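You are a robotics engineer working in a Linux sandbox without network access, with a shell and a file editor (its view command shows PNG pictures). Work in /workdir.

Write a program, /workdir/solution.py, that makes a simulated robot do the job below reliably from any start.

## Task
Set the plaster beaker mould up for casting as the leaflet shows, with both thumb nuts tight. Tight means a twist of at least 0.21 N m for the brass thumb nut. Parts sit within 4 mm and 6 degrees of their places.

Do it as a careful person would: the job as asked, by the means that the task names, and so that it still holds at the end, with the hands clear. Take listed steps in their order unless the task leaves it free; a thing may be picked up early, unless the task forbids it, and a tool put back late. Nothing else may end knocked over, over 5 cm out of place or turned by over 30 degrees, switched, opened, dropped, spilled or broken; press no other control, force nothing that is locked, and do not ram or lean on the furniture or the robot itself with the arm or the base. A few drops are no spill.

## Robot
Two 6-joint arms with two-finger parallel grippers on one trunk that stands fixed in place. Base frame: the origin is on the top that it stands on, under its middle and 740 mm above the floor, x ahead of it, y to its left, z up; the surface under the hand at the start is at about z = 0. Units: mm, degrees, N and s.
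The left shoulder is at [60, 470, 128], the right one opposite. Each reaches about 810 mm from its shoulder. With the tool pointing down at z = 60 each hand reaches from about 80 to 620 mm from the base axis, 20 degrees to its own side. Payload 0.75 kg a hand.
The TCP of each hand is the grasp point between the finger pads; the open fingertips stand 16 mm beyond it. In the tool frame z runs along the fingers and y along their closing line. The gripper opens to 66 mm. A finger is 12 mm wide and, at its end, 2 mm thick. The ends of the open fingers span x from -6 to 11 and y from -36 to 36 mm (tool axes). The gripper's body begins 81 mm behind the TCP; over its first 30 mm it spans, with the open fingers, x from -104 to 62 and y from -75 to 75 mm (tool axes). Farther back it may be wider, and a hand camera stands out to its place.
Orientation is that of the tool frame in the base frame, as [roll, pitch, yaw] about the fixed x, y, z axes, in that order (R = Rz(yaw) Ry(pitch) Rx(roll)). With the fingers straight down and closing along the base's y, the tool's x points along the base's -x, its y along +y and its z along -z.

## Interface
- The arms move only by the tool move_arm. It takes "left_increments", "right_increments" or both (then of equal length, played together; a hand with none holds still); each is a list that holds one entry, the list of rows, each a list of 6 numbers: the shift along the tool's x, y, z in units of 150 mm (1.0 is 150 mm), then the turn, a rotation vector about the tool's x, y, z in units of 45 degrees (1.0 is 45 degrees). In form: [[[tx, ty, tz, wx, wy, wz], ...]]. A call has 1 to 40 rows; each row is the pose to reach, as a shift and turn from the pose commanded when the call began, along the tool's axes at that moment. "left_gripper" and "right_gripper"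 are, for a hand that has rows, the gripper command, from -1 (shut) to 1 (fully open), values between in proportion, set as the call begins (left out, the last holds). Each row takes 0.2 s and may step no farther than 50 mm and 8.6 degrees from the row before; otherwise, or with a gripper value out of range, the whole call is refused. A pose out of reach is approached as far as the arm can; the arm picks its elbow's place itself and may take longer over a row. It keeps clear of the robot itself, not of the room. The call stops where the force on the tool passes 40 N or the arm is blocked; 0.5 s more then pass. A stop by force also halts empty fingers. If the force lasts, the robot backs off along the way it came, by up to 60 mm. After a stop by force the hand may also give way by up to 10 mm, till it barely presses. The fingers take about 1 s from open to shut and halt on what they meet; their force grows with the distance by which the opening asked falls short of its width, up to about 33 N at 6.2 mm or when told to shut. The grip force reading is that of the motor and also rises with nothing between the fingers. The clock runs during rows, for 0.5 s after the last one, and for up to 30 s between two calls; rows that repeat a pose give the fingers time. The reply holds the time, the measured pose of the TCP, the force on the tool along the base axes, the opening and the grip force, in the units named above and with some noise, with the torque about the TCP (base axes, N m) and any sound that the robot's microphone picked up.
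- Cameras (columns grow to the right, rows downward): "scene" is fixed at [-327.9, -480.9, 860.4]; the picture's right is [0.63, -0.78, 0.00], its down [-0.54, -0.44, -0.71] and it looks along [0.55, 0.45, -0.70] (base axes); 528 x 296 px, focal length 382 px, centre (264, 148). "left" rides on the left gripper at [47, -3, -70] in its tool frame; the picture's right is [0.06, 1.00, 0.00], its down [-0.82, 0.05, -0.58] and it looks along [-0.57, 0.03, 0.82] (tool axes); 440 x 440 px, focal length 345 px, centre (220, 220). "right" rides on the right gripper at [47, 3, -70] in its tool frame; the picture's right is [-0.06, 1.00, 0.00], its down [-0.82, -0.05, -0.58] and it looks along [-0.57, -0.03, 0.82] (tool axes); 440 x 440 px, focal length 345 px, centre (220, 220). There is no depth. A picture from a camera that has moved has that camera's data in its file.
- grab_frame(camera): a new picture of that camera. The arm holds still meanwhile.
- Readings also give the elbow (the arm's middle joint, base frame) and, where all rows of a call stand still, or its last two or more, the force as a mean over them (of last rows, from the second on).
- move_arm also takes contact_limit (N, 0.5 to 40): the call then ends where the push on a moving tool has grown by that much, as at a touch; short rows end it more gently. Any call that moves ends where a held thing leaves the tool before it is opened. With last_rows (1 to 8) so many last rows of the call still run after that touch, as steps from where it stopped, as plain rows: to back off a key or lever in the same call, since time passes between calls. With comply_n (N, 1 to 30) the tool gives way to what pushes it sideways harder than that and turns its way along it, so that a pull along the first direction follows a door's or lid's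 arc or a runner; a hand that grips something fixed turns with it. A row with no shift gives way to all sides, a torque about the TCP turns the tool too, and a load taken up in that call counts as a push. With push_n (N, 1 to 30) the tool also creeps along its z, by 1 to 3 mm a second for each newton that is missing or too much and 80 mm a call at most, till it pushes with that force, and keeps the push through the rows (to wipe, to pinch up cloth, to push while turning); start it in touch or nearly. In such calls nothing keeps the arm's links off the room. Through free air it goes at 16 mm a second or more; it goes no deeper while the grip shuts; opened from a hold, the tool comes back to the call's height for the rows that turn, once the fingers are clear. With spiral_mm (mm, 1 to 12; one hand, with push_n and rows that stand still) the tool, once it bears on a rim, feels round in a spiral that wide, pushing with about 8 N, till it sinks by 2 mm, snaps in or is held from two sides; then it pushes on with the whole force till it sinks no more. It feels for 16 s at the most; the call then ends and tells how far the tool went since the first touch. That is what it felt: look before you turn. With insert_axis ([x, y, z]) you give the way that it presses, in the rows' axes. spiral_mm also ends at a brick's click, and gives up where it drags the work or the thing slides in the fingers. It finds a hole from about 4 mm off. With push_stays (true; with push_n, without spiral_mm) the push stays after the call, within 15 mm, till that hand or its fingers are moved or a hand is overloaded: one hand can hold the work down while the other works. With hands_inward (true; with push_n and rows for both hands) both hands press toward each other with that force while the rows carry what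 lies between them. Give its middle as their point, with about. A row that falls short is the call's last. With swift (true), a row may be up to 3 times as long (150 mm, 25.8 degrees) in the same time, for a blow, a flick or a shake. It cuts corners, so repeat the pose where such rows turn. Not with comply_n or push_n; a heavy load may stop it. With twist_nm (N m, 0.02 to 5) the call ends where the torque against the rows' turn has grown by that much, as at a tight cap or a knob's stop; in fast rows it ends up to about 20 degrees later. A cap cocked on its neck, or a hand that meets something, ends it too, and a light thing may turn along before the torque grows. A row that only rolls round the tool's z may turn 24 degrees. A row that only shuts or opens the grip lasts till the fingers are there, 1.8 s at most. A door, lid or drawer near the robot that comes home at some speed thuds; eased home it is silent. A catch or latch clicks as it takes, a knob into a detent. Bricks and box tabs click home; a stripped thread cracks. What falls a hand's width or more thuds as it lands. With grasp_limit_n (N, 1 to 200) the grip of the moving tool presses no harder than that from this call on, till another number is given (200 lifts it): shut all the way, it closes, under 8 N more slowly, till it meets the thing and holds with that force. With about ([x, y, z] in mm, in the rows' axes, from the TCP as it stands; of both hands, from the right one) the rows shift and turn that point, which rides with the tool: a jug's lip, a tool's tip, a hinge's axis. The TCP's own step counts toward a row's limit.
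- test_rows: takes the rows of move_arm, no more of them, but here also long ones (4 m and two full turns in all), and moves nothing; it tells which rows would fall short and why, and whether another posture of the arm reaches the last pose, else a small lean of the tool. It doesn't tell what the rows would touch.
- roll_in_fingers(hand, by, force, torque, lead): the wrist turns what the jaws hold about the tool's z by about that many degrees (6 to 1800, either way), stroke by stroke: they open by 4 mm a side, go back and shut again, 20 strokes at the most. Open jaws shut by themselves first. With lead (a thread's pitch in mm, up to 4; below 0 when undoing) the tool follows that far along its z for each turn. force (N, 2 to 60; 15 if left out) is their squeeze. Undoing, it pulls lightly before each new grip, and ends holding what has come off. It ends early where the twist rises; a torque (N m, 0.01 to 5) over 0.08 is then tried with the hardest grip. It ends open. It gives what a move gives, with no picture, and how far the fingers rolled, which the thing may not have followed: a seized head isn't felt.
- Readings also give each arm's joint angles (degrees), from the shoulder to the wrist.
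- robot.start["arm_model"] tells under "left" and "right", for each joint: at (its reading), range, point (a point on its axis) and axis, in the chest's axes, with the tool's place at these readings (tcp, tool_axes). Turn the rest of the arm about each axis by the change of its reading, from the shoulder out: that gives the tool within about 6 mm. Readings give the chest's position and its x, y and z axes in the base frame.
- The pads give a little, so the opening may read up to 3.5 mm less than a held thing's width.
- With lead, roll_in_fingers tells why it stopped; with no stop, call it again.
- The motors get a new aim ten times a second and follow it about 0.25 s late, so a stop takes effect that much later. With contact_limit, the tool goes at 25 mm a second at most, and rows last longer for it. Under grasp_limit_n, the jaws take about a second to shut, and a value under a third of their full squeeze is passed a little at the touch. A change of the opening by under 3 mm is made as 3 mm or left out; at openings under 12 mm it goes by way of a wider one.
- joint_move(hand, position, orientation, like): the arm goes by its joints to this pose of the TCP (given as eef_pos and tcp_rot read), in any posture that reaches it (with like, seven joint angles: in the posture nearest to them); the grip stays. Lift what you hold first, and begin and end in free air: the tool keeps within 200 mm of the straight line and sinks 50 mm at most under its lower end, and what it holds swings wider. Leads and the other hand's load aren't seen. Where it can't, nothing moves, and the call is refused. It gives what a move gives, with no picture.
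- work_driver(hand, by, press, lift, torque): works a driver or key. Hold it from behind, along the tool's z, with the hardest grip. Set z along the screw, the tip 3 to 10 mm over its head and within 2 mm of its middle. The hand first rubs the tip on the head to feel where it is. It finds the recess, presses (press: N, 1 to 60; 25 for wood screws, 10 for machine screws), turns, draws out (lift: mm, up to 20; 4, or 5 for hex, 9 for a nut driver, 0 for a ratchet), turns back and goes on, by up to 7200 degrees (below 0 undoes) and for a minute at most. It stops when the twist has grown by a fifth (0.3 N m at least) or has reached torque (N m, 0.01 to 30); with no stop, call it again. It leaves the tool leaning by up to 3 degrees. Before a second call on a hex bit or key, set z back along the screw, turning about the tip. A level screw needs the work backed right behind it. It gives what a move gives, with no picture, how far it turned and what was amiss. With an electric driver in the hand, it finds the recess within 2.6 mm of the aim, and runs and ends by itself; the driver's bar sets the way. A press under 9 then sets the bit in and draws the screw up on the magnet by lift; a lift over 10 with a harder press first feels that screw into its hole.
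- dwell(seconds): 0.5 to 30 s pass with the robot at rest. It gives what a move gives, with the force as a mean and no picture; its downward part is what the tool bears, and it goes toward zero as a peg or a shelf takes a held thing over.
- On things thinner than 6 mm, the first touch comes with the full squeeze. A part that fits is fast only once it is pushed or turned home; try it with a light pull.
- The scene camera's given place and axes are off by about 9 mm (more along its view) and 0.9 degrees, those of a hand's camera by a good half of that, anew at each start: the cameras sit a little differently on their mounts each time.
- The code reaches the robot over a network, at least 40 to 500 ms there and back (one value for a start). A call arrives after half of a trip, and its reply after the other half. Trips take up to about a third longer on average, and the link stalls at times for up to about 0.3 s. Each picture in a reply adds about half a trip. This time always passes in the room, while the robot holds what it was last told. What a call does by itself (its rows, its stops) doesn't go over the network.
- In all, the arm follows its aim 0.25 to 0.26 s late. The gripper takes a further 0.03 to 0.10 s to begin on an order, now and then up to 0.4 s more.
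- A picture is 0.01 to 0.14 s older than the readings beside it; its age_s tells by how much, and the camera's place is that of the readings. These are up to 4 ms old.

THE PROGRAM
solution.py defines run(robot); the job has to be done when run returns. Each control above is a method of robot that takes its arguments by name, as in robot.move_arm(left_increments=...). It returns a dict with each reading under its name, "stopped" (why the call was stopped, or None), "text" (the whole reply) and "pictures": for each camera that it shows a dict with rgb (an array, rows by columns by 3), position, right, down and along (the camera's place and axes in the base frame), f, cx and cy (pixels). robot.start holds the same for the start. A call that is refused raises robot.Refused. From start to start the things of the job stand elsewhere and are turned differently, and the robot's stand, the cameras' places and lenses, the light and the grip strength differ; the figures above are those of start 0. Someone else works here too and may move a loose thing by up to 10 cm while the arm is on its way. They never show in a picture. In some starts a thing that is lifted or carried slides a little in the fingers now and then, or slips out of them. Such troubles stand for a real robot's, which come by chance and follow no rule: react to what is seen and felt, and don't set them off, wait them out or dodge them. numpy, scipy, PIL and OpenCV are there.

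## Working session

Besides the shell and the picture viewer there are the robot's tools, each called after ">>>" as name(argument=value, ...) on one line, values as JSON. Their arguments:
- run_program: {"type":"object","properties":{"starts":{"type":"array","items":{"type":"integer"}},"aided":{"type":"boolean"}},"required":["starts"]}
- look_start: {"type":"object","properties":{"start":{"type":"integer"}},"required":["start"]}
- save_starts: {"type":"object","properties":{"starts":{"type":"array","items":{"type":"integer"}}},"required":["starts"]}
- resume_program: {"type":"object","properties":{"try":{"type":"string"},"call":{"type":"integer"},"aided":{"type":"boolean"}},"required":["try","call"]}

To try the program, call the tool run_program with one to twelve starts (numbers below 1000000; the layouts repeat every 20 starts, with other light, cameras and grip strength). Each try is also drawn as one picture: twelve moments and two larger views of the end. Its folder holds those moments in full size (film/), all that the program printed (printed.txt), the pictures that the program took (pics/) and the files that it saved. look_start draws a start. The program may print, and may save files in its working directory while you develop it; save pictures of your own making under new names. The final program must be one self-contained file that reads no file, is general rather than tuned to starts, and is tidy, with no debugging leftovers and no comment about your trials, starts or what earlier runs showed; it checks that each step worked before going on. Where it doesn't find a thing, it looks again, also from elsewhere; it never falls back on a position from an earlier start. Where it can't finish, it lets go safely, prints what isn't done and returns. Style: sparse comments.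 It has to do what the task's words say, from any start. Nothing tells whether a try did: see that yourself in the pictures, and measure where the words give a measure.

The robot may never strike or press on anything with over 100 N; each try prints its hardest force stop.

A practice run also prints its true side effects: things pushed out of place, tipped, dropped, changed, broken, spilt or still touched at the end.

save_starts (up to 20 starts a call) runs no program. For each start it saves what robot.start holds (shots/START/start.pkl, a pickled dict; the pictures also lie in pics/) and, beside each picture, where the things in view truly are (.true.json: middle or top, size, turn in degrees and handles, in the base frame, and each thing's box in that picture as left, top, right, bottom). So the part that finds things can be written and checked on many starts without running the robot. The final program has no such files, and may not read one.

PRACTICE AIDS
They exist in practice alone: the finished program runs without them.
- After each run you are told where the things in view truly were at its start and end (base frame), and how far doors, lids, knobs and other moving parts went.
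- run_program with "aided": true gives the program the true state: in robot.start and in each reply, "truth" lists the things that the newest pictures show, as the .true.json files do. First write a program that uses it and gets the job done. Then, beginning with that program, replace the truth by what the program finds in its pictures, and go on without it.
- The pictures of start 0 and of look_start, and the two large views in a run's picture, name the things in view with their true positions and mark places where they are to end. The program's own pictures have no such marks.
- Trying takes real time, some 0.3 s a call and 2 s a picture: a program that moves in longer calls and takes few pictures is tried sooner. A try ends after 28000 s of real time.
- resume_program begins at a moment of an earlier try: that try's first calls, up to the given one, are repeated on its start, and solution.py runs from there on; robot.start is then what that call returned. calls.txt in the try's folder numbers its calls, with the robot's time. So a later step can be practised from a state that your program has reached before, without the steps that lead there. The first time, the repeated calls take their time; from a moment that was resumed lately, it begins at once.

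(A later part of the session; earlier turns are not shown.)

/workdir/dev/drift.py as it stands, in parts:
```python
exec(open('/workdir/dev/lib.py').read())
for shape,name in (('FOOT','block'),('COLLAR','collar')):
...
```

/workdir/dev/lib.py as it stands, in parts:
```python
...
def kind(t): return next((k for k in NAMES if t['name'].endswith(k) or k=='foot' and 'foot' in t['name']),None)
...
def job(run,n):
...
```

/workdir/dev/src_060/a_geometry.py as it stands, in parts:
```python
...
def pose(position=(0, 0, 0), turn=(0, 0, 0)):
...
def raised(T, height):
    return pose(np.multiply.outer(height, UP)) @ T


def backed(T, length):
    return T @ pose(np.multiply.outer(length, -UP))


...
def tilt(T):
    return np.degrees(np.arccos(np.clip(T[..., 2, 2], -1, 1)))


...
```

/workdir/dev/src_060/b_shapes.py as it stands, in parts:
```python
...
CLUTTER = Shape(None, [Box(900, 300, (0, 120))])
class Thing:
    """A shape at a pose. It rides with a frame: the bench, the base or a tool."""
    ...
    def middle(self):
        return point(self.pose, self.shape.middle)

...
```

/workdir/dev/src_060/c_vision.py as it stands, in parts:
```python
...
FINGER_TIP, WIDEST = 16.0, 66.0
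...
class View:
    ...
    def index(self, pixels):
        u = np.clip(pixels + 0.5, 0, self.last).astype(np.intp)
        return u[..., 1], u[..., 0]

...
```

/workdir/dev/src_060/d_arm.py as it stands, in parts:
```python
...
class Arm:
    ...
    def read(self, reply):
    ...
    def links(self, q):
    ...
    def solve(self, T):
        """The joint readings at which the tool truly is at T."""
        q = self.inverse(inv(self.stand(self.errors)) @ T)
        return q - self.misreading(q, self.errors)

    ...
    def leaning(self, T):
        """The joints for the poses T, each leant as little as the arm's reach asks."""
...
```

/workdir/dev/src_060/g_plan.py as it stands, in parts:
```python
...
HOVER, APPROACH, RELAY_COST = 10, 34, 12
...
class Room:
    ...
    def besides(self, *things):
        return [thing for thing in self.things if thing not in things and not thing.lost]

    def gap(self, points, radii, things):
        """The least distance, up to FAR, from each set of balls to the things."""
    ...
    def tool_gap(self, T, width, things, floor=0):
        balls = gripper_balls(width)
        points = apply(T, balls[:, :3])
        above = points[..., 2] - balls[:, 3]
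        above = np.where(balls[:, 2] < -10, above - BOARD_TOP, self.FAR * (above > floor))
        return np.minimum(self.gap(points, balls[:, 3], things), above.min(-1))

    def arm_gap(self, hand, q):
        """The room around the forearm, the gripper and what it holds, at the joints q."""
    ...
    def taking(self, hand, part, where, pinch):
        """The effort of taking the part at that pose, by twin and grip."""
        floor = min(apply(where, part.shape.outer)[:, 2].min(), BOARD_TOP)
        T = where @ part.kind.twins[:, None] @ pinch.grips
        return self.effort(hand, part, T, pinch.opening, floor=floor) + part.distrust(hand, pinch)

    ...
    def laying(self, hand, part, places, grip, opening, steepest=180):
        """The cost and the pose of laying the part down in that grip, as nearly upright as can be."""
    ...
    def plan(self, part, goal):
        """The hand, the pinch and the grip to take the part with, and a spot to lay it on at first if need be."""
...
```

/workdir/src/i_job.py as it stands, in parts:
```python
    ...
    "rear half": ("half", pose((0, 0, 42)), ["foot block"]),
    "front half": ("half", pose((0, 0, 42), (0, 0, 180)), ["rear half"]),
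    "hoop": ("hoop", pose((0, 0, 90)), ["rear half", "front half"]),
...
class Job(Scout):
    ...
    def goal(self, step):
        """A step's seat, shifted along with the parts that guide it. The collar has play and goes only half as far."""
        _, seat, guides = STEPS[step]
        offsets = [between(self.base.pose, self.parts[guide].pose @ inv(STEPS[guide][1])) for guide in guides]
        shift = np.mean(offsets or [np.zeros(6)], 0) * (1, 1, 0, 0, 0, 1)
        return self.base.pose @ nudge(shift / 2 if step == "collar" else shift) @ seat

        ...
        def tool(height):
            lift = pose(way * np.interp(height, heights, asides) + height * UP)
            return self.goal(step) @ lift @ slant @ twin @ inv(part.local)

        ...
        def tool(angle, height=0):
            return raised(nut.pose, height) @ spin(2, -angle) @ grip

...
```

```bash
cd /workdir && cat src/h_eyes.py; cat dev/lib.py; cat dev/fresh.py
```

```text
# ---------------------------------------------------------------- looking

REST = (0, 200, 300, -18)
SURVEY = [(35, 200, 300, -18), (70, 200, 300, -18), (70, 380, 290, -10), (48, 380, 290, -10), (25, 350, 290, -14)]
GOOD_FIT = 0.52


def upright(T, about):
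    """The pose T, turned about that point of it till its z is up."""
    centre, axis = pose(point(T, about)), unit(np.cross(T[:3, 2], UP))
    return centre @ pose(turn=axis * tilt(T)) @ inv(centre) @ T


def leaflets(views):
    return [Thing(LEAFLET, where) for _, where in candidates(LEAFLET, views, spin(1, 27), range(-20, 21, 2), 1)]


class Scout(Room):
    """Moves the cameras about and keeps the room's picture up to date."""

    def __init__(self, hands):
        super().__init__(hands)
        self.calibration = Calibration(hands)
        self.base = Thing(BASE, self.calibration.base(), self.calibration.base)

    def go(self, hand, q, **options):
        self.park(hand.other)
        self.travel(hand, q, **options)

    def park(self, hand):
        if abs(hand.joints - hand.posture(*REST)).max() > 10:
            self.travel(hand, hand.posture(*REST))

    def travel(self, hand, q, opening=None):
        """Goes by a free way. The fingers take the opening once they are up."""
        up, across, down = self.route(hand, q)
        if len(up) and opening is not None and abs(opening - hand.width) > 3:
            hand.swing(up)
            up = []
        if not hand.aim_known:
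            hand.swing(up, across, opening=opening)
            hand.take_aim()
            up, across = [], across[-1:]
        hand.swing(up, across, down, opening=opening)

    def view_of(self, hand, target, distances, worth):
        """Looks at the target from the free place that is worth most, by its camera pose and joints."""
        lean, sway, roll, distance = np.array(list(product(range(-20, 50, 5), range(-30, 31, 10),
                                                           range(-135, 136, 45), distances))).T
        T = hand.bearing(target) @ spin(1, -lean) @ spin(0, sway) @ DOWN @ spin(2, roll)
        cameras = T @ hand.mount()
        T[:, :3, 3] = target - cameras[:, :3, 3] - distance[:, None] * (cameras[:, :3, :3] @ (0, -0.12, 0.99))
        q = hand.solve(T)
        q = q[hand.reaches(q, 3)]
        for k in np.argsort(-worth(hand.camera(q), q))[:300]:
            if self.arm_gap(hand, q[k]) > 35:
                self.go(hand, q[k], opening=WIDEST)
                return [hand.look()]
        return []

    def another_view(self, hand, thing, target, distance, views):
        """Looks at a thing's place from near by, where nothing is in the way, and unlike the views so far."""
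        spots = target + 0.2 * thing.shape.size * spin(2, np.arange(0, 360, 90))[:, :3, 0]

        def worth(cameras, q):
            eyes = cameras[:, :3, 3]
            ways = unit(eyes - target)
            value = -norm((q - hand.joints) * (1, 1, 1, 1, 1, 0.3), axis=1) - 150 * ramp(ways[:, 2], 0.7, 0)
            for view in views:
                value -= 150 * ramp(ways @ unit(view.camera[:3, 3] - target), 0.6, 1)
            for other, spot in product(self.besides(thing), spots):
                back = inv(other.pose)
                value -= 25 * other.shape.hides(apply(back, eyes), point(back, spot))
            return value

        return self.view_of(hand, target, distance * np.array([1, 1.15, 1.3]), worth)

    def views_round(self, thing, target, distance, count):
        views = []
        for hand in sorted(count * self.hands, key=lambda hand: norm(hand.shoulder - target)):
            views += self.another_view(hand, thing, target, distance, views) if len(views) < count else []
        return views

    def bench_views(self, thing):
        return [view for side, (x, y) in product(SIDES, [(200, 330), (430, 330), (430, 90), (200, 90)])
                for view in self.views_round(thing, np.array([x, y * side, 30.0]), 300, 1)]

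    def overview(self, shift=0):
        views = []
        for hand in self.hands:
            self.park(hand.other)
            self.park(hand)
            for bearing, *place in SURVEY:
                hand.swing([hand.posture(bearing + shift, *place)])
                views.append(hand.look())
            hand.swing([hand.posture(*REST)])
        return views

    def survey(self):
        for hand in self.hands:
            rest = hand.posture(*REST)
            hand.swing([np.r_[hand.joints[0], rest[1:5], hand.joints[5]]], [rest])
            hand.take_aim()
        views = []
        for shift in (0, 8, -8):
            views += self.overview(shift)
            try:
                for hand in self.hands:
                    self.calibration.see_fingers([view for view in views if view.arm is hand])
                self.find_base(views)
                return views
            except Trouble as trouble:
                failure = trouble
        raise failure

    def find_base(self, views):
        found = candidates(PLATE, views, pose(BOARD_TOP * UP), range(0, 180, 4), 1)
        if not found:
            raise Trouble("the base is not in sight")
        self.calibration.x[-3:] = *found[0][1][:2, 3], heading(found[0][1])
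        self.things = [self.base] + leaflets(views)
        close = []
        for hand, (roll, lean) in product(self.hands, [(-135, 25), (-45, 10), (45, 10), (135, 25)]):
            for view in self.view_of(hand, point(self.base.pose, 48 * UP), (300, 330, 360), lambda _, q: -abs(
                    q[:, 5] - roll) - abs(180 - q[:, [1, 2, 4]].sum(1) - lean) - 0.4 * abs(q[:, 3])):
                close.append((view, self.calibration.see_base(view)))
        for view in [view for view, fit in close if not fit] + views:
            self.calibration.see_base(view)
        if {view.arm for view, fit in close if fit} != set(self.hands):
            raise Trouble("the base doesn't show clearly")
        views += [view for view, _ in close]
        self.things = [self.base] + leaflets(views)
        self.level += list(apply(self.base.pose, 0.6 * PLATE.inner)[:, :2])

    def find_label(self, views):
        """Turns the base's frame so that the label is on its -y side."""
        faces = np.array([[(x, 69.8 * side, z) for x in range(-40, 41, 5) for z in (8, 12)] for side in SIDES])

        def size(cameras, side):
            eye = point(inv(self.base.pose) @ cameras, (0, 0, 0)) - (0, 70 * side, 10)
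            return 7000 * side * eye[..., 1] / norm(eye, axis=-1) ** 2

        for attempt in range(5):
            vote = 0
            for view, (side, face) in product(views, zip(SIDES, faces)):
                camera, spots = view.camera, apply(self.base.pose, face)
                at = view.index(view.pixels(apply(inv(camera), spots)))
                shown = view.free[at]
                for thing in self.besides(self.base):
                    back = inv(thing.pose)
                    shown &= ~thing.shape.hides(apply(back, spots), point(back, camera[:3, 3]), -3)
                vote += side * max(0, size(camera, side) - 5) * (shown * (2 * view.colour("blue", at) - 1)).mean()
            if abs(vote) > 1.5:
                self.calibration.x[-1] += 180 * (vote < 0)
                return
            side = SIDES[(self.base.pose[0, 1] < 0) ^ (attempt // 2 % 2)]
            target = point(self.base.pose, (0, 70 * side, 10))
            hand = sorted(self.hands, key=lambda h: -size(pose(h.shoulder), side))[attempt % 2]
            views += self.view_of(hand, target, (220, 270, 320), lambda cameras, _: size(cameras, side))
        raise Trouble("the base's label doesn't show")

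    def levelled(self, fit, others):
        """The fitted pose, or the level one next to it if that suits as well."""
        if tilt(fit.pose) > 25:
            return fit.pose
        level = Fit(fit.shape, [view for view, _, _ in fit.views], upright(fit.pose, fit.shape.hi * UP),
                    [3, 3, 3, 0.2, 0.2, fit.doubt[5, 5] ** 0.5], others).adjust()
        return level.pose if level.quality > fit.quality - 0.04 else fit.pose

    def find_parts(self, views, parts):
        order = [FOOT, HALF, COLLAR, BAR, HOOP, FUNNEL, NUT]
        self.things += parts
        for part in sorted(parts, key=lambda part: order.index(part.shape)):
            for fit in search(part.shape, views, self.besides(), part.kind.turns)[:1]:
                if fit.quality > GOOD_FIT:
                    part.found(self.levelled(fit, self.besides()))
            for fit in search(RING, views, self.besides(), [0])[:1] if part.shape is FUNNEL else []:
                if fit.quality > GOOD_FIT and len(fit.views) > 1:
                    self.things.append(Thing(RING, self.levelled(fit, self.besides())))
        self.level += [thing.middle[:2] for thing in self.besides() if tilt(thing.pose) < 2 and thing.pose[2, 3] > 8]
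        # What lies beyond the board's ends isn't known.
        ends = np.min(self.level, 0)[1] - CLUTTER.hi[1] - 110, np.max(self.level, 0)[1] + CLUTTER.hi[1] + 110
        self.clutter = [Thing(CLUTTER, pose((0, y, 0))) for y in ends]

    def relocate(self, part):
        """Finds a lost part, looking where it was and then all over the bench."""
        def hunt(views):
            return search(part.shape, views, self.besides(), part.kind.turns, True) if views else []

        views, tried = self.views_round(part, part.middle, 270, 2) if part.middle[2] > -100 else [], []
        for attempt in range(5):
            views += self.bench_views(part) if attempt == 1 else []
            places = [point(fit.pose, part.shape.middle) for fit in hunt(views) if fit.quality > 0.35]
            for place in [place for place in places if all(norm(place - other) > 40 for other in tried)][:1]:
                close = self.views_round(part, place, 130 + 0.55 * part.shape.size, 3)
                fits = [fit for fit in hunt(close) if fit.quality > GOOD_FIT and len(fit.views) > 1]
                if fits:
                    fit = max(fits, key=lambda fit: fit.evidence)
                    _log("hunt %.2f/%d" % (fit.quality, len(fit.views)), fit=fit)
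                    return part.found(self.levelled(fit, self.besides()))
                views, tried = views + close, tried + [place]
        raise Trouble(f"the {part.name} is not in sight")

    def check_base(self):
        """Looks at the base, and for it if it has gone from its place. Returns the views."""
        for _ in range(3):
            self.calibration.loosen(1, 0.5)
            views = self.views_round(self.base, point(self.base.pose, 80 * UP), 270, 2)
            if any([self.calibration.see_base(view, self.besides(self.base)) for view in views]):
                return views
            for _, T in candidates(PLATE, self.overview(), pose(BOARD_TOP * UP), range(0, 180, 4), 1):
                turn = (heading(inv(self.base.pose) @ T) + 90) % 180 - 90
                self.calibration.x[-3:] += *(T - self.base.pose)[:2, 3], turn
                self.calibration.loosen(15, 6)
        raise Trouble("the base is not in sight")

    def refit(self, part, views, shift, turn, guesses=(), ways=()):
        """The part's best fit near its known pose or near one of the guesses. Ways are further likely nudges."""
        doubt = np.diag([shift] * 3 + [turn, turn, turn if len(part.kind.turns) > 1 else 0.01]) ** 2
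        doubt, fits = doubt + sum(np.outer(way, way) for way in ways), []
        for guess, seed in product([part.pose, *guesses], range(3)):
            fit = Fit(part.shape, views, guess, doubt, self.besides(part))
            fits.append(fit.explore(seed=seed).adjust() if seed else fit.adjust((8, 5, 3, 2)))
        return max(fits, key=lambda fit: fit.quality - 0.005 * fit.x @ inv(doubt) @ fit.x)

    def track(self, part, view, spans, ways=()):
        """The part's fit within the first span of shift and turn, or within a wider one if that gains enough."""
        fit = self.refit(part, [view], *spans[0])
        for shift, turn, gain in spans[1:]:
            if fit.quality < 1 - 2.5 * gain:
                wider = self.refit(part, [view], shift, turn, ways=ways)
                fit = wider if wider.quality > fit.quality + gain else fit
        return fit

    def confirm(self, part, view):
        """The fit of a part that is still at its place. One moved along its edges fits fairly, but better elsewhere."""
        fit = self.track(part, view, [(3, 4), (9, 6, 0.1)])
        rivals = [rival.quality - 0.05 for rival in search(part.shape, [view], self.besides(part), part.kind.turns)
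                  if 8 < norm(point(rival.pose, part.shape.middle) - point(fit.pose, part.shape.middle)) < 130]
        if fit.quality + 0.1 * min(part.alarms, 3) < max([0.73 + 0.22 * ramp(norm(fit.x[:3]), 5, 12)] + rivals):
            part.lost, part.alarms = True, part.alarms + 1
            raise Trouble(f"the {part.name} isn't where it was")
        part.put(fit.pose)
        return fit


import glob,pickle,time,sys,json,os
os.environ.setdefault('OPENBLAS_NUM_THREADS','1')
for _f in sorted(glob.glob('/workdir/src/*.py')): exec(compile(open(_f).read(),_f,'exec'))
np.set_printoptions(suppress=True,linewidth=200,precision=2)
def draw(view,items,z=1.2,text='',crop=None):
    o=cv2.resize(np.ascontiguousarray(view.rgb[...,::-1].astype(np.uint8)),None,fx=z,fy=z,interpolation=cv2.INTER_CUBIC)
    for it in items:
        s=Sighting(view,it[0],it[1],2,it[2] if len(it)>2 else ())
        if not s.count: continue
        m,p,sc=s.misses(it[1])
        for u,g in zip(view.pixels(p),(abs(m)<sc)&(s.weight>.3)):
            cv2.circle(o,tuple(np.round(((u+.5)*z-.5)*8).astype(int)),7,(0,255,0) if g else (0,0,255),-1,cv2.LINE_AA,3)
    o=o[::-1,::-1].copy()
    cv2.putText(o,text,(3,14),0,0.45,(0,255,255),1)
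    return o
def mont(ims,c=4,f='/workdir/v/a.png'):
    ims=list(ims);c=min(c,len(ims))
    while len(ims)%c:ims.append(ims[0]*0)
    cv2.imwrite(f,np.vstack([np.hstack(ims[i:i+c]) for i in range(0,len(ims),c)]))
def oldviews(run,s):
    start=pickle.load(open(f'/workdir/shots/{s}/start.pkl','rb'));arms={h:Arm(h,start) for h in('left','right')};V=[]
    for r in pickle.load(open(f'/workdir/runs/{run}/log.pkl','rb'))[0]:
        a=arms[r['h']];a.read(r['read']);v=View(a,r['pictures'][r['h']]);v.tag=r['tag'];V.append(v)
    return arms,V
def trace(run):
    d=glob.glob(f'/workdir/runs/{run}')[0];L=pickle.load(open(d+'/trace.pkl','rb'))
    F={k:sorted(glob.glob(f'{d}/pics/*_{k}.png'),key=lambda f:int(os.path.basename(f).split('_')[0])) for k in('left','right','scene')}
    for name,kw,r in L:
        if isinstance(r,str): continue
        for k,p in (r.get('pictures') or {}).items():
            if 'resumed' not in r or k in (r['resumed'] or ()): p['file']=F[k].pop(0)
    assert not any(F.values())
    return L
def pic(p): return dict(p,rgb=cv2.imread(p['file'])[...,::-1])
def surveyed(run):
    L=trace(run);arms={h:Arm(h,L[0][2]) for h in('left','right')};V=[]
    tags={e[2]:e[0] for e in pickle.load(open(f'/workdir/runs/{run}/extra.pkl','rb'))}
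    for i,(name,kw,r) in enumerate(L):
        if name=='grab_frame':
            v=View(arms[kw['camera']],pic(r['pictures'][kw['camera']]));v.tag=tags[i];V.append(v)
        else: [a.read(r) for a in arms.values()]
    return arms,V
RUNS=[os.path.basename(d) for d in sorted(glob.glob('/workdir/runs/009_*')+glob.glob('/workdir/runs/012_*'),key=lambda d:int(d.split('start')[1]))]
def truth(s): return json.load(open(f'/workdir/shots/{s%20}/pics/000_scene.true.json'))['things']
NAMES={'foot':FOOT,'half':HALF,'hoop':HOOP,'collar':COLLAR,'bar':BAR,'slip funnel':FUNNEL,'nut':NUT,'ring':RING}
def kind(t): return next((k for k in NAMES if t['name'].endswith(k) or k=='foot' and 'foot' in t['name']),None)
def calibrated(r):
    cal=pickle.load(open('/tmp/cal.pkl','rb'));arms,V=surveyed(r);C=Calibration(list(arms.values()));C.x[:]=cal[r][0]
    for a,b in zip(arms.values(),cal[r][1]): a.balance=b
    tr=truth(int(r.split('start')[1]));tb=tr[0]
    W=pose((*tb['centre'][:2],12))@spin(2,tb['yaw']+180*round((C.x[-1]-tb['yaw'])/180))
    return arms,V,C,tr,C.base()@inv(W)
def crop(v,items,c,R,n=260,text='',show=True):
    p=point(inv(v.camera),c);u=v.pixels(p);z=n/(2*R*v.focal/p[2]);M=np.array([[-z,0,n/2+z*u[0]],[0,-z,n/2+z*u[1]]])
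    o=cv2.warpAffine(np.ascontiguousarray(v.rgb[...,::-1].astype(np.uint8)),M,(n,n),flags=cv2.INTER_CUBIC)
    for sh,T in items if show else ():
        T=inv(v.camera)@T;s=Sighting(v,sh,T,2)
        if not s.count: continue
        m,p,sc=s.misses(T)
        for u,g in zip(v.pixels(p),(abs(m)<sc)&(s.weight>.3)): cv2.circle(o,tuple(np.round(M@np.r_[u,1]*8).astype(int)),6,(0,255,0) if g else (0,0,255),-1,cv2.LINE_AA,3)
    cv2.putText(o,text,(3,14),0,0.45,(0,255,255),1);return o
def dims(make,d,groups,doubt=(1,1,1,.3,.3,.01),steps=(1,.5,.25)):
    d=np.array(d,float)
    def score(d):
        sh=make(*d);t=0
        for v,T in groups:
            f=Fit(sh,[v],T,doubt).adjust((4,2));P=inv(v.camera)@f.pose;s=Sighting(v,sh,P,3);m,_,sc=s.misses(P);t+=(s.weight/(1+(m/sc/.7)**2)).sum()/(s.count+1)
        return t/len(groups)
    b=b0=score(d)
    for st in steps:
        for i in list(range(len(d)))*2:
            for sg in (-1,1):
                e=d.copy();e[i]+=sg*st;c=score(e)
                if c>b+1e-4: b,d=c,e;break
    print(d,round(b0,3),round(b,3));return d
class End(BaseException): pass
class Fake:
    class Refused(Exception): pass
    def __init__(s,run,upto=10**6):
        s.L=trace(run)[:upto+1];s.n=0;s.start=s.full(s.L[0][2])
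    def full(s,r): return dict(r,pictures={k:pic(p) for k,p in (r.get('pictures') or {}).items()})
    def __getattr__(s,name):
        def g(**kw):
            s.n+=1
            if s.n>=len(s.L) or s.L[s.n][0]!=name: raise End(s.n)
            if isinstance(s.L[s.n][2],str): raise s.Refused(s.L[s.n][2])
            return s.full(s.L[s.n][2])
        return g
def surveyjob(run):
    R=Fake(run);H=[Hand(R,s) for s in('left','right')];H[0].other,H[1].other=H[::-1];J=Job(H);V=J.survey();J.find_base(V);return J,V
def fits(pattern,shape,tag=''):
    "yields (fit record, views) with calibrated arms"
    for run in sorted(glob.glob('/workdir/runs/'+pattern)):
        run=os.path.basename(run);L=trace(run)
        for f in pickle.load(open(f'/workdir/runs/{run}/fits.pkl','rb')):
            if f['shape']!=shape or tag not in f['tag']:continue
            arms={h:Arm(h,L[0][2]) for h in('left','right')};C=Calibration(list(arms.values()));C.x[:]=f['cal'];V=[]
            for a,b in zip(arms.values(),f['balance']):a.balance=b
            for n,w in f['views']:
                h=L[n][1]['camera'];arms[h].width=w;V.append(View(arms[h],pic(L[n][2]['pictures'][h])))
            f['run']=run;f['base']=C.base();f['truth']=L[n][2].get('truth');f['screens']=[Thing(globals()[s],T) for s,T in f['things'] if not(s==shape and (shape=='BASE' or norm(T-f['guess'])<1e-6))];yield f,V
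def dims2(make,d,groups,doubt=(1,1,1,.2,.2,.5),steps=(1,.5,.25)):
    d=np.array(d,float)
    def score(d):
        sh=make(*d);t=0
        for V,T,S in groups:
            f=Fit(sh,V,T,doubt,S).adjust((6,3))
            for v,b,sc in f.views:
                s=Sighting(v,sh,b@f.pose,4,sc);m,_,k=s.misses(b@f.pose);t+=(s.weight/(1+(m/k/.7)**2)).sum()/(s.count+1)/len(V)
        return t/len(groups)
    b=b0=score(d)
    for st in steps:
        for i in list(range(len(d)))*2:
            for sg in (-1,1):
                e=d.copy();e[i]+=sg*st;c=score(e)
                if c>b+1e-4: b,d=c,e;break
    print(d,round(b0,3),round(b,3));return d
def state(run,n,shape=None):
    "arms, calibration, view and fit record at picture call n"
    L=trace(run);F=[f for f in pickle.load(open(f'/workdir/runs/{run}/fits.pkl','rb')) if f['shape']]
    arms={h:Arm(h,L[0][2]) for h in('left','right')};C=Calibration(list(arms.values()))
    def at(n):
        k=max(i for i in range(n) if isinstance(L[i][2],dict) and 'left_width' in L[i][2]);[a.read(L[k][2]) for a in arms.values()]
        fs=[f for f in F if f['n']==n and f['shape']==shape];g=(fs or [f for f in F if f['n']<=n])[-1];C.x[:]=g['cal']
        for a,b in zip(arms.values(),g['balance']):a.balance=b
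        h=L[n][1]['camera'];v=View(arms[h],pic(L[n][2]['pictures'][h]));v.n=n;return v,fs,g
    return (L,F,C,at) if n is None else at(n)
def _log(*a,**k):print(*a)
def job(run,n):
    "a Job rebuilt from the last fit record at or before call n"
    L=trace(run);f=[f for f in pickle.load(open(f'/workdir/runs/{run}/fits.pkl','rb')) if f['shape'] and f['n']<=n][-1]
    class R:start=L[0][2];Refused=KeyError
    H=[Hand(R,s) for s in('left','right')];H[0].other,H[1].other=H[::-1];J=Job(H);J.calibration.x[:]=f['cal'];J.calibration.doubt=f['caldoubt'];J.level=f['level']
    k=max(i for i in range(n+1) if isinstance(L[i][2],dict) and 'left_width' in L[i][2])
    for h,b in zip(H,f['balance']):h.balance=b;h.read(L[k][2])
    P=list(J.parts.values())
    for s,T in f['things']:
        sh=globals()[s]
        if sh is BASE:t=J.base
        elif P and P[0].shape is sh:t=P.pop(0);t.put(T);t.lost=T[2,3]<-500
        else:t=Thing(sh,T)
        J.things.append(t)
    def view(m):
        h=H[L[m][1]['camera']=='right'];w=h.width;h.width=next(L[i][2][h.side+'_width'] for i in range(m,-1,-1) if isinstance(L[i][2],dict) and 'left_width' in L[i][2]);v=View(h,pic(L[m][2]['pictures'][h.side]));h.width=w;v.n=m;return v
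    J.view,J.L=view,L;return J
def rawview(run,n,width=55):
    "View of call n of a final-build run, nominal calibration"
    C=[int(l.split()[0]) for l in open(f'/workdir/runs/{run}/calls.txt') if 'grab' in l]
    F=sorted([f for f in glob.glob(f'/workdir/runs/{run}/pics/*.png') if not os.path.basename(f).startswith('000')],key=lambda f:int(os.path.basename(f).split('_')[0]))
    f=F[C.index(n)];j=json.load(open(f[:-3]+'json'));h='left' if 'left' in f else 'right'
    a=Arm(h,pickle.load(open('/workdir/shots/0/start.pkl','rb')));a.width=width
    return View(a,dict(j,rgb=cv2.imread(f)[...,::-1]))
# usage: fresh.py START NDONE -> solution.py for resume_program on a final-build try: surveys anew, takes the first NDONE steps as done
import sys,pickle,base64,zlib,os
st=pickle.load(open(f'/workdir/shots/{sys.argv[1]}/start.pkl','rb'));st['pictures']={k:{a:b for a,b in p.items() if a!='rgb'} for k,p in st['pictures'].items()};st.pop('text',0)
blob=base64.b64encode(zlib.compress(pickle.dumps(st))).decode()
open('/tmp/res.py','w').write(f'''
def _look(J):
    V=J.survey();J.find_label(V);S=list(STEPS)
    for k in S[:{sys.argv[2]}]:
        p=J.parts[k];p.put(J.goal(k),J.base.frame);p.lost=False;J.things.append(p);J.done.add(k)
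    J.find_parts(V,[J.parts[k] for k in S[{sys.argv[2]}:]])
    for k in S[{sys.argv[2]}+1:]:del STEPS[k];STEPS_ALL[k]=1
_S0=dict(STEPS);STEPS_ALL={{}}
def _look2(J):
    _look(J);STEPS.update(_S0)
Job.look_round=_look2
Job.pending=lambda J:[s for s in STEPS if s not in J.done and s not in STEPS_ALL]
MOST_TRIES=12
_r0=run
def run(robot):
    import base64,zlib
    st=_pk.loads(zlib.decompress(base64.b64decode("{blob}")));robot.start=st;_L[0]=('start',{{}},dict(st,resumed=list(_L[0][2].get('pictures') or ())))
    s0=Job.survey
    def s1(J):
        J.hands[0].call('dwell',seconds=.5)
        for h in J.hands:h.aim=h.forward(h.joints)
        return s0(J)
    Job.survey=s1;_r0(robot)
''')
os.system('sh /workdir/dev/build.sh /tmp/res.py dev/tail.py')
```

```bash
cd /workdir && cat src/d_arm.py src/e_hand.py; grep -n "TRUNK\|COLUMN" src/*.py; ls runs | tail -20; cat runs/062_start254/log.txt | head -40
```

```text
# ---------------------------------------------------------------- arms

class Arm:
    """One arm's geometry. Joints are waist, shoulder, elbow, forearm roll, wrist and tool roll."""

    # Joint offsets, camera mount, sag of shoulder and elbow, the arm's own mount.
    ERROR_SPREAD = [1, 0.6, 0.6, 3, 2.5, 2.5, 4, 4, 6, 0.5, 0.5, 0.5, 0.3, 0.3, 4, 4, 3, 0.3, 0.3, 0.1]
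    LOWEST = np.array([-150, -70, 26, -80, 15, -164])
    HIGHEST = np.array([150, 63, 160, 80, 118, 164])

    def __init__(self, side, start):
        self.side = side
        model = start["arm_model"][side]
        _, shoulder, _, elbow, _, wrist, _ = np.array(model["point"], float)
        self.shoulder = shoulder + start["chest position"]
        self.upper, self.fore, self.hand = norm(elbow - shoulder), norm(wrist - elbow), norm(model["tcp"] - wrist)
        self.crook = np.degrees(np.arccos(unit(elbow - shoulder)[2])) - model["at"][1]
        self.errors, self.balks = np.zeros(len(self.ERROR_SPREAD)), []
        self.read(start)
        self.given_mount = inv(self.forward(self.joints)) @ camera_pose(start["pictures"][side])
        self.balance = np.ones(3, np.float32)

    def read(self, reply):
        side = self.side
        turn = Rotation.from_euler("xyz", reply[side + "_tcp_rot"], degrees=True).as_rotvec(degrees=True)
        self.joints = self.inverse(pose(reply[side + "_eef_pos"], turn))
        self.angles = [float(a) for a in reply[side + "_joint angles"]]
        self.width, self.squeeze = float(reply[side + "_width"]), float(reply[side + "_grasp_force"])
        self.force = np.array(reply[side + "_wrist_force"], float)
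        self.torque = np.array(reply[side + "_torque"], float)

    def links(self, q):
        q = np.moveaxis(np.asarray(q, float), -1, 0)
        waist = spin(2, q[0])
        elbow = self.shoulder + (waist @ spin(1, q[1] + self.crook))[..., :3, 2] * self.upper
        T = waist @ spin(1, q[1] + q[2])
        wrist = elbow + T[..., :3, 2] * self.fore
        T = T @ spin(2, q[3]) @ spin(1, q[4]) @ spin(2, q[5])
        T[..., :3, 3] = wrist + T[..., :3, 2] * self.hand
        return elbow, wrist, T

    def forward(self, q):
        return self.links(q)[2]

    def inverse(self, T):
        w = T[..., :3, 3] - self.hand * T[..., :3, 2] - self.shoulder
        span = norm(w, axis=-1)
        waist = np.degrees(np.arctan2(w[..., 1], w[..., 0]))
        slant = np.arccos(w[..., 2] / span)
        upper, fore = (np.degrees(slant + s * np.arccos(np.clip((a * a + span ** 2 - b * b) / (2 * a * span), -1, 1)))
                       for s, a, b in ((-1, self.upper, self.fore), (1, self.fore, self.upper)))
        M = np.swapaxes(spin(2, waist) @ spin(1, fore), -1, -2) @ T
        hand = np.degrees([np.arctan2(M[..., 1, 2], M[..., 0, 2]), np.arccos(np.clip(M[..., 2, 2], -1, 1)),
                           np.arctan2(M[..., 2, 1], -M[..., 2, 0])])
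        return np.stack([waist, upper - self.crook, fore - upper + self.crook, *hand], -1)

    def misreading(self, q, errors):
        upper, fore = np.sin(np.radians(q[..., 1] + self.crook)), np.sin(np.radians(q[..., 1] + q[..., 2]))
        return errors[..., :6] + (errors[..., 12] * (upper + 0.7 * fore - 1))[..., None] * np.eye(6)[1] \
            + (errors[..., 13] * (fore - 1))[..., None] * np.eye(6)[2]

    def mount(self, errors=None):
        return self.given_mount @ nudge((self.errors if errors is None else errors)[..., 6:12])

    def stand(self, errors):
        return pose(self.shoulder) @ nudge(errors[..., 14:]) @ pose(-self.shoulder)

    def tool(self, q=None, errors=None):
        """Where the tool truly is at the joint readings q."""
        q, errors = self.joints if q is None else q, self.errors if errors is None else errors
        return self.stand(errors) @ self.forward(q + self.misreading(q, errors))

    def camera(self, q, errors=None):
        return self.tool(q, errors) @ self.mount(errors)

    def solve(self, T):
        """The joint readings at which the tool truly is at T."""
        q = self.inverse(inv(self.stand(self.errors)) @ T)
        return q - self.misreading(q, self.errors)

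    def reaches(self, q, spare=0):
        return ((q >= self.LOWEST + spare * np.array([1, 1, 4, 1, 1, 1])) & (q <= self.HIGHEST - spare)).all(-1)

    def limited(self, q):
        return np.clip(q, self.LOWEST, self.HIGHEST)

    def strain(self, q):
        """Grows as the joints near their ends, or postures in which the arm was held up."""
        ends = np.maximum(0, 2 - np.minimum(q - self.LOWEST, self.HIGHEST - q) / 10) ** 2
        return ends.sum(-1) + sum(15 * (abs(q - balk).max(-1) < 20) for balk in self.balks)

    def bearing(self, place):
        way = place - self.shoulder
        return spin(2, np.degrees(np.arctan2(way[..., 1], way[..., 0])))

    def leaning(self, T):
        """The joints for the poses T, each leant as little as the arm's reach asks."""
        leans = np.array(sorted(range(-30, 52, 3), key=abs)).reshape(-1, *[1] * (T.ndim - 2))
        pivot = pose(point(T, (0, 0, 20))) @ self.bearing(T[..., :3, 3])
        q = self.solve(pivot @ spin(1, -leans) @ inv(pivot) @ T)
        excess = abs(q - self.limited(q)).sum(-1)
        costs = 0.3 * abs(leans) + excess + 100 * (excess > 0)
        return self.limited(np.take_along_axis(q, costs.argmin(0)[None, ..., None], 0)[0])


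def blend(A, B, shares):
    return A @ nudge(np.asarray(shares)[:, None] * between(A, B))


def eased(steps):
    t = np.arange(1, steps + 1) / steps
    return t * t * (3 - 2 * t) * 0.8 + 0.2 * t


class Hand(Arm):
    """Moves one arm. Its joints sag, and stick until the command leads them by a certain angle."""

    def __init__(self, robot, side):
        super().__init__(side, robot.start)
        self.robot, self.other, self.held = robot, None, None
        self.aim, self.aim_known = self.forward(self.joints), False
        self.learnt = np.zeros((2, 6))

    def lead(self, q, way):
        """How far the command has to lie from the joints q to move them that way."""
        load = np.sin(np.radians(q[..., 1:2] + self.crook)) * np.eye(6)[1]
        sag, stick = (0, 0.76, 0.3, 0, 0.05, 0) + 1.2 * load, (0.18, 0.8, 0.35, 0.1, 0.2, 0.2) + 0.5 * load
        if self.held:
            fore = np.sin(np.radians(q[..., 1:2] + q[..., 2:3]))
            sag = sag + self.held.kind.weight * (0.06 * load + fore * (0, 0.06, 0.02, 0, 0, 0))
        return self.learnt[0] - sag + way * (stick + self.learnt[1])

    def call(self, control, **arguments):
        try:
            reply = getattr(self.robot, control)(**arguments)
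        except self.robot.Refused as refusal:
            raise Trouble(f"a move was refused: {refusal}") from refusal
        self.read(reply)
        self.other.read(reply)
        if reply["stopped"] or "out of reach" in reply["text"]:
            for hand in (self, self.other):
                hand.aim, hand.aim_known = hand.forward(hand.joints), False
            reason = str(reply["stopped"] or "a pose was out of reach")
            self.balks += [] if "held thing" in reason else [self.joints]
            raise (Knock if "force" in reason or "block" in reason else Trouble)(reason)

    def take_aim(self):
        """Makes the commanded pose known, in free air."""
        T = self.forward(self.joints + self.lead(self.joints, 0))
        self.call("joint_move", hand=self.side, position=T[:3, 3].tolist(), like=self.angles,
                  orientation=Rotation.from_matrix(T[:3, :3]).as_euler("xyz", degrees=True).tolist())
        self.aim, self.aim_known = T, True

    def play(self, aims, opening=None, **options):
        if opening is not None:
            options[self.side + "_gripper"] = float(np.clip(opening / WIDEST * 2 - 1, -1, 1))
        rows = []
        for A, B in zip([self.aim, *aims], aims):
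            change = between(A, B)
            steps = int(max(norm(change[:3]) / 48, norm(change[3:]) / 8.3)) + 1
            rows += list(blend(A, B, np.arange(1, steps + 1) / steps))
        while rows:
            changes = between(self.aim, np.array(rows[:40]))
            count = np.argmax(np.r_[norm(changes[:, 3:], axis=1) > 168, True])
            options[self.side + "_increments"] = [(changes[:count] / np.repeat([150, 45], 3)).tolist()]
            self.call("move_arm", **options)
            self.aim, rows = rows[count - 1], rows[count:]

    def follow(self, path, **options):
        """Goes through a list of joint readings."""
        path = np.vstack([self.joints, path])
        if not self.reaches(path[-1], -2) or self.reaches(self.joints) and not self.reaches(path, -3).all():
            raise Trouble(f"a place is out of the {self.side} arm's reach")
        ways = np.sign(np.diff(path, axis=0))
        ways = np.vstack([ways[0], ways])
        before = self.inverse(self.aim)
        commands = np.where(np.ptp(path, axis=0) > 0.03, path + self.lead(path, ways), before)
        slack = abs(commands[0] - before).max() > 0.8
        rest = norm(np.ptp(path, axis=0)) > 3
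        self.play(self.forward([*commands[0 if slack else 1:], *[commands[-1]] * int(rest)]), **options)
        moved = abs(path[-1] - path[max(0, len(path) - 3)]) > 0.03
        surprise = np.clip(path[-1] - self.joints, -0.5, 0.5) * moved
        self.learnt[0] = self.learnt[0] * (0.7 if rest else 1) + 0.3 * surprise
        self.learnt[1] = np.clip(self.learnt[1] + 0.08 * surprise * ways[-1], -0.1, 0.5)

    def swing(self, *legs, pace=40, **options):
        """Goes along legs of joint readings, slowing down at the end of each."""
        path = [self.joints]
        for leg in filter(len, legs):
            corners = np.vstack([path[-1], leg])
            T = self.forward(np.linspace(corners[:-1], corners[1:], 9))
            change = between(T[:-1], T[1:])
            way = np.r_[0, np.maximum(norm(change[..., :3], axis=2), 5 * norm(change[..., 3:], axis=2)).sum(0).cumsum()]
            if way[-1] > 0.5:
                stops = way[-1] * eased(int(1.3 * way[-1] / pace) + 2)
                path += list(np.transpose([np.interp(stops, way, joint) for joint in corners.T]))
        self.follow(path[1:] or path, **options)

    def slide(self, T, pace=15, **options):
        """Goes along a straight line to the true pose T."""
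        change = between(self.tool(), T)
        steps = int(1.3 * max(norm(change[:3]), 2 * norm(change[3:])) / pace) + 1
        self.follow(self.solve(blend(self.tool(), T, eased(steps))), **options)

    def steer(self, miss):
        """The shift of the command that takes a small miss out. The waist's slack has to be crossed for it."""
        frame = spin(2, self.joints[0])[:3, :3]
        out, aside, _ = miss @ frame
        way = np.sign(aside) * (abs(aside) > 0.3)
        slack = np.radians(self.joints[0] + 0.15 * way - self.inverse(self.aim)[0])
        slack *= norm((self.aim[:3, 3] - self.shoulder)[:2])
        return frame @ (0.7 * out, way * max(way * (aside + slack), 0.7 * abs(aside)), 0)

    def wiggle(self, size, down):
        """Sinks while the wrist circles and twists, so that a part that bears on a rim finds its way in."""
        a = np.linspace(0, 4 * np.pi, 17)[1:]
        turns = np.c_[np.zeros((16, 3)), np.cos(a), np.sin(a), 1.6 * np.sin(1.5 * a)]
        turns *= np.degrees(size / self.hand) * np.minimum(1, 2 * np.sin(a / 4))[:, None]
        self.play(self.forward(self.inverse(raised(self.aim, -down * a / a[-1])) + turns))

    def lower(self, target, tip, entry, home, until, wiggles=(1.8, 3, 4.5), push=1.5, stride=2.5):
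        """Steps down through the poses target(height), to the height until or till it bears with that push.

        Above the height entry, the tool's point tip is kept on its way. Held up above the height home, it wiggles.
        """
        heights, free, wiggles = [np.inf, np.inf], [self.force[2]], list(wiggles)
        for _ in range(70):
            height = (point(self.tool(), tip) - point(target(0), tip))[2]
            heights.append(height)
            bears = self.force[2] - np.median(free) > push + (0 if heights[-3] - height < 0.6 * stride else 8.5)
            if height < until + 0.5 or bears and (height < home or not wiggles):
                return
            if bears:
                self.wiggle(wiggles.pop(0), 1)
                continue
            moving = heights[-2] - height > 0.4 * stride
            free += [self.force[2]] * int(moving)
            down = 2 * stride if home + 6 < height < entry - 6 else np.clip(height - until, 1.5, stride)
            miss = np.clip(point(target(height - down), tip) - point(self.tool(), tip), -2, 2)
            self.play([pose(self.steer(miss) * (moving and height > entry - 1) - down * UP) @ self.aim])

    def relax(self):
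        self.play([self.forward(self.joints + self.lead(self.joints, 0))])

    def grip(self, opening, **options):
        self.play([self.aim] * 4, opening, **options)
        for _ in range(4):
            before = self.width
            if abs(before - opening) > 3:
                self.call("dwell", seconds=0.5)
            if abs(self.width - before) < 1:
                return

    def look(self):
        view = View(self, self.robot.grab_frame(camera=self.side)["pictures"][self.side])
        self.joints = view.joints
        return view

    def posture(self, bearing, radius, height, lean):
        """Joints for a pose around the shoulder; the bearing counts toward the other arm."""
        turn = spin(2, -np.sign(self.shoulder[1]) * bearing)
        return self.inverse(pose(self.shoulder * FLAT) @ turn @ pose((radius, 0, height)) @ spin(1, -lean) @ DOWN)


src/b_shapes.py:173:TRUNK = Shape(None, [Round(64, (0, 140)), Round(48, (0, 900))])
src/b_shapes.py:174:COLUMN = Shape(None, [Round(84, (0, 170))])
src/g_plan.py:117:        self.fixtures = [Thing(TRUNK, pose())] + [Thing(COLUMN, pose(hand.shoulder * FLAT)) for hand in hands]
059_start230
059_start231
059_start232
059_start233
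059_start234
059_start235
059_start236
059_start237
059_start238
060_start239
060_start240
060_start241
060_start242
060_start243
060_start245
060_start246
060_start249
060_start254
060_start255
062_start254
76 hunt 0.69/3
76 found [185 244  33] 97
76 review rear half 0.97 520 [ 0.8 -0.4  0.6 -0.   0.1 -0.5]
76 plan right lean 54 relay 0
77 ! there is no free way
92 hunt 0.77/3
92 found [186 244  31] 97
92 review rear half 0.95 520 [-0.4 -0.   0.1 -0.2  0.3 -0.1]
92 plan right lean 55 relay 0
93 ! there is no free way
108 hunt 0.80/3
108 found [186 243  32] 97
108 review rear half 0.95 520 [-0.3 -0.2 -0.2 -0.2  0.3  0.2]
108 plan right lean 55 relay 0
109 ! there is no free way
124 hunt 0.83/3
124 found [187 244  31] 96
124 review rear half 0.95 520 [-0.1 -0.3  0.1 -0.2  0.  -0. ]
124 plan right lean 54 relay 0
125 ! there is no free way
140 hunt 0.78/3
140 found [186 244  32] 97
140 review rear half 0.96 520 [-0.3 -0.3 -0.2 -0.2  0.2 -0.1]
140 plan right lean 48 relay 0
141 ! there is no free way
156 hunt 0.83/3
156 found [186 244  31] 97
156 review rear half 0.95 520 [-0.1 -0.1  0.3 -0.1  0.2  0. ]
156 plan right lean 49 relay 0
157 ! there is no free way
157 
```

```bash
cd /workdir && cat > /tmp/a.py <<'E'
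exec(open('/workdir/dev/lib.py').read())
J=job('062_start254',77)
p=J.parts['front half'];print(p.middle,tilt(p.pose),p.lost);print(p.pose)
for t in J.things: print([k for k,v in globals().items() if v is t.shape][:1],t.middle.round(),t.lost)
print(np.min(J.level,0),np.max(J.level,0))
ends = np.min(J.level, 0)[1] - CLUTTER.hi[1] - 110, np.max(J.level, 0)[1] + CLUTTER.hi[1] + 110
J.clutter = [Thing(CLUTTER, pose((0, y, 0))) for y in ends]
t=time.time();hand,pinch,grip,spot=J.plan(p,J.goal('front half'));print(time.time()-t,hand.side,p.kind.pinches.index(pinch),spot[:3,3],tilt(spot))
T=p.pose@grip;print(T)
for h in (56,0):
    q=hand.leaning(raised(backed(T,APPROACH),h));print(q,J.arm_gap(hand,q))
    e,w,_=hand.links(q);print(e,w)
    things=J.besides()
    print(J.tool_gap(hand.tool(q),WIDEST,things),J.tool_gap(hand.tool(q),WIDEST,[]),J.gap(np.linspace(e,w,8),35,[]))
q=hand.solve(T);e,w,_=hand.links(q);print(q,e,w,J.gap(np.linspace(e,w,8),35,[]))
for h in J.hands:
  for i,pi in enumerate(p.kind.pinches):
    take=J.taking(h,p,p.pose,pi)+pi.costs
    if np.isfinite(take.min()):
        places=J.places(p,[h],6)
        for k in np.argsort(take.min(0))[:6]:
            c,s=J.laying(h,p,places,pi.grips[k],pi.opening,67)
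            print(h.side,i,k,round(take[:,k].min(),1),round(c,1),None if s is None else (s[:3,3].round(),round(tilt(s))))
E
python3 /tmp/a.py
```

```text
[185.34 243.65  32.5 ] 96.60939842339585 False
[[ -0.7    0.16  -0.69 207.82]
 [  0.7    0.    -0.71 270.24]
 [ -0.11  -0.99  -0.12  58.63]
 [  0.     0.     0.     1.  ]]
['BASE'] [376. -21. 101.] False
['LEAFLET'] [609. 248. 132.] False
['FOOT'] [376. -21.  51.] False
['HALF'] [398. -21.  92.] False
['HALF'] [185. 244.  33.] False
['HOOP'] [ 442. -361.   20.] False
['COLLAR'] [359. 150.  27.] False
['BAR'] [ 211. -247.   17.] False
['NUT'] [508. -84.  20.] False
['NUT'] [ 335. -322.   20.] False
['FUNNEL'] [ 467. -197.   42.] False
[ 334.86 -360.95] [507.74 150.17]
0.12402820587158203 right 1 [ 344.31 -210.13   12.  ] 0.0
[[ -0.34  -0.7    0.62 204.36]
 [ -0.47   0.7    0.53 213.38]
 [ -0.81  -0.11  -0.57  62.34]
 [  0.     0.     0.     1.  ]]
[ 91.54  48.19  48.16 -55.36  54.26  63.67] -35.487571870342855
[  52.83 -206.74  283.67] [ 44.83  91.3  250.5 ]
13.82560710896719 13.82560710896719 -35.487571870342855
[ 91.54  51.22  53.27 -60.57  49.39  72.02] -35.20141151261646
[  52.61 -198.88  269.51] [ 44.8   91.46 194.47]
12.249267558137651 13.825696041104692 -35.20141151261646
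[ 89.44  58.13  43.6  -58.06  49.32  67.46] [  62.71 -183.74  235.86] [ 65.6  109.96 174.86] -16.70080822322791
left 1 8 7.6 inf None
left 1 25 7.6 inf None
left 1 59 7.6 inf None
left 1 42 7.6 inf None
left 1 24 7.7 inf None
left 1 9 7.7 inf None
right 1 0 43.5 6.8 (array([ 344., -210.,   12.]), 0)
right 1 33 44.7 6.6 (array([ 382., -222.,   12.]), 0)
right 1 2 inf 15.1 (array([ 364., -232.,   12.]), 0)
right 1 1 inf 8.9 (array([ 364., -232.,   12.]), 0)
right 1 4 inf 16.9 (array([ 364., -239.,   21.]), 12)
right 1 5 inf inf None
```

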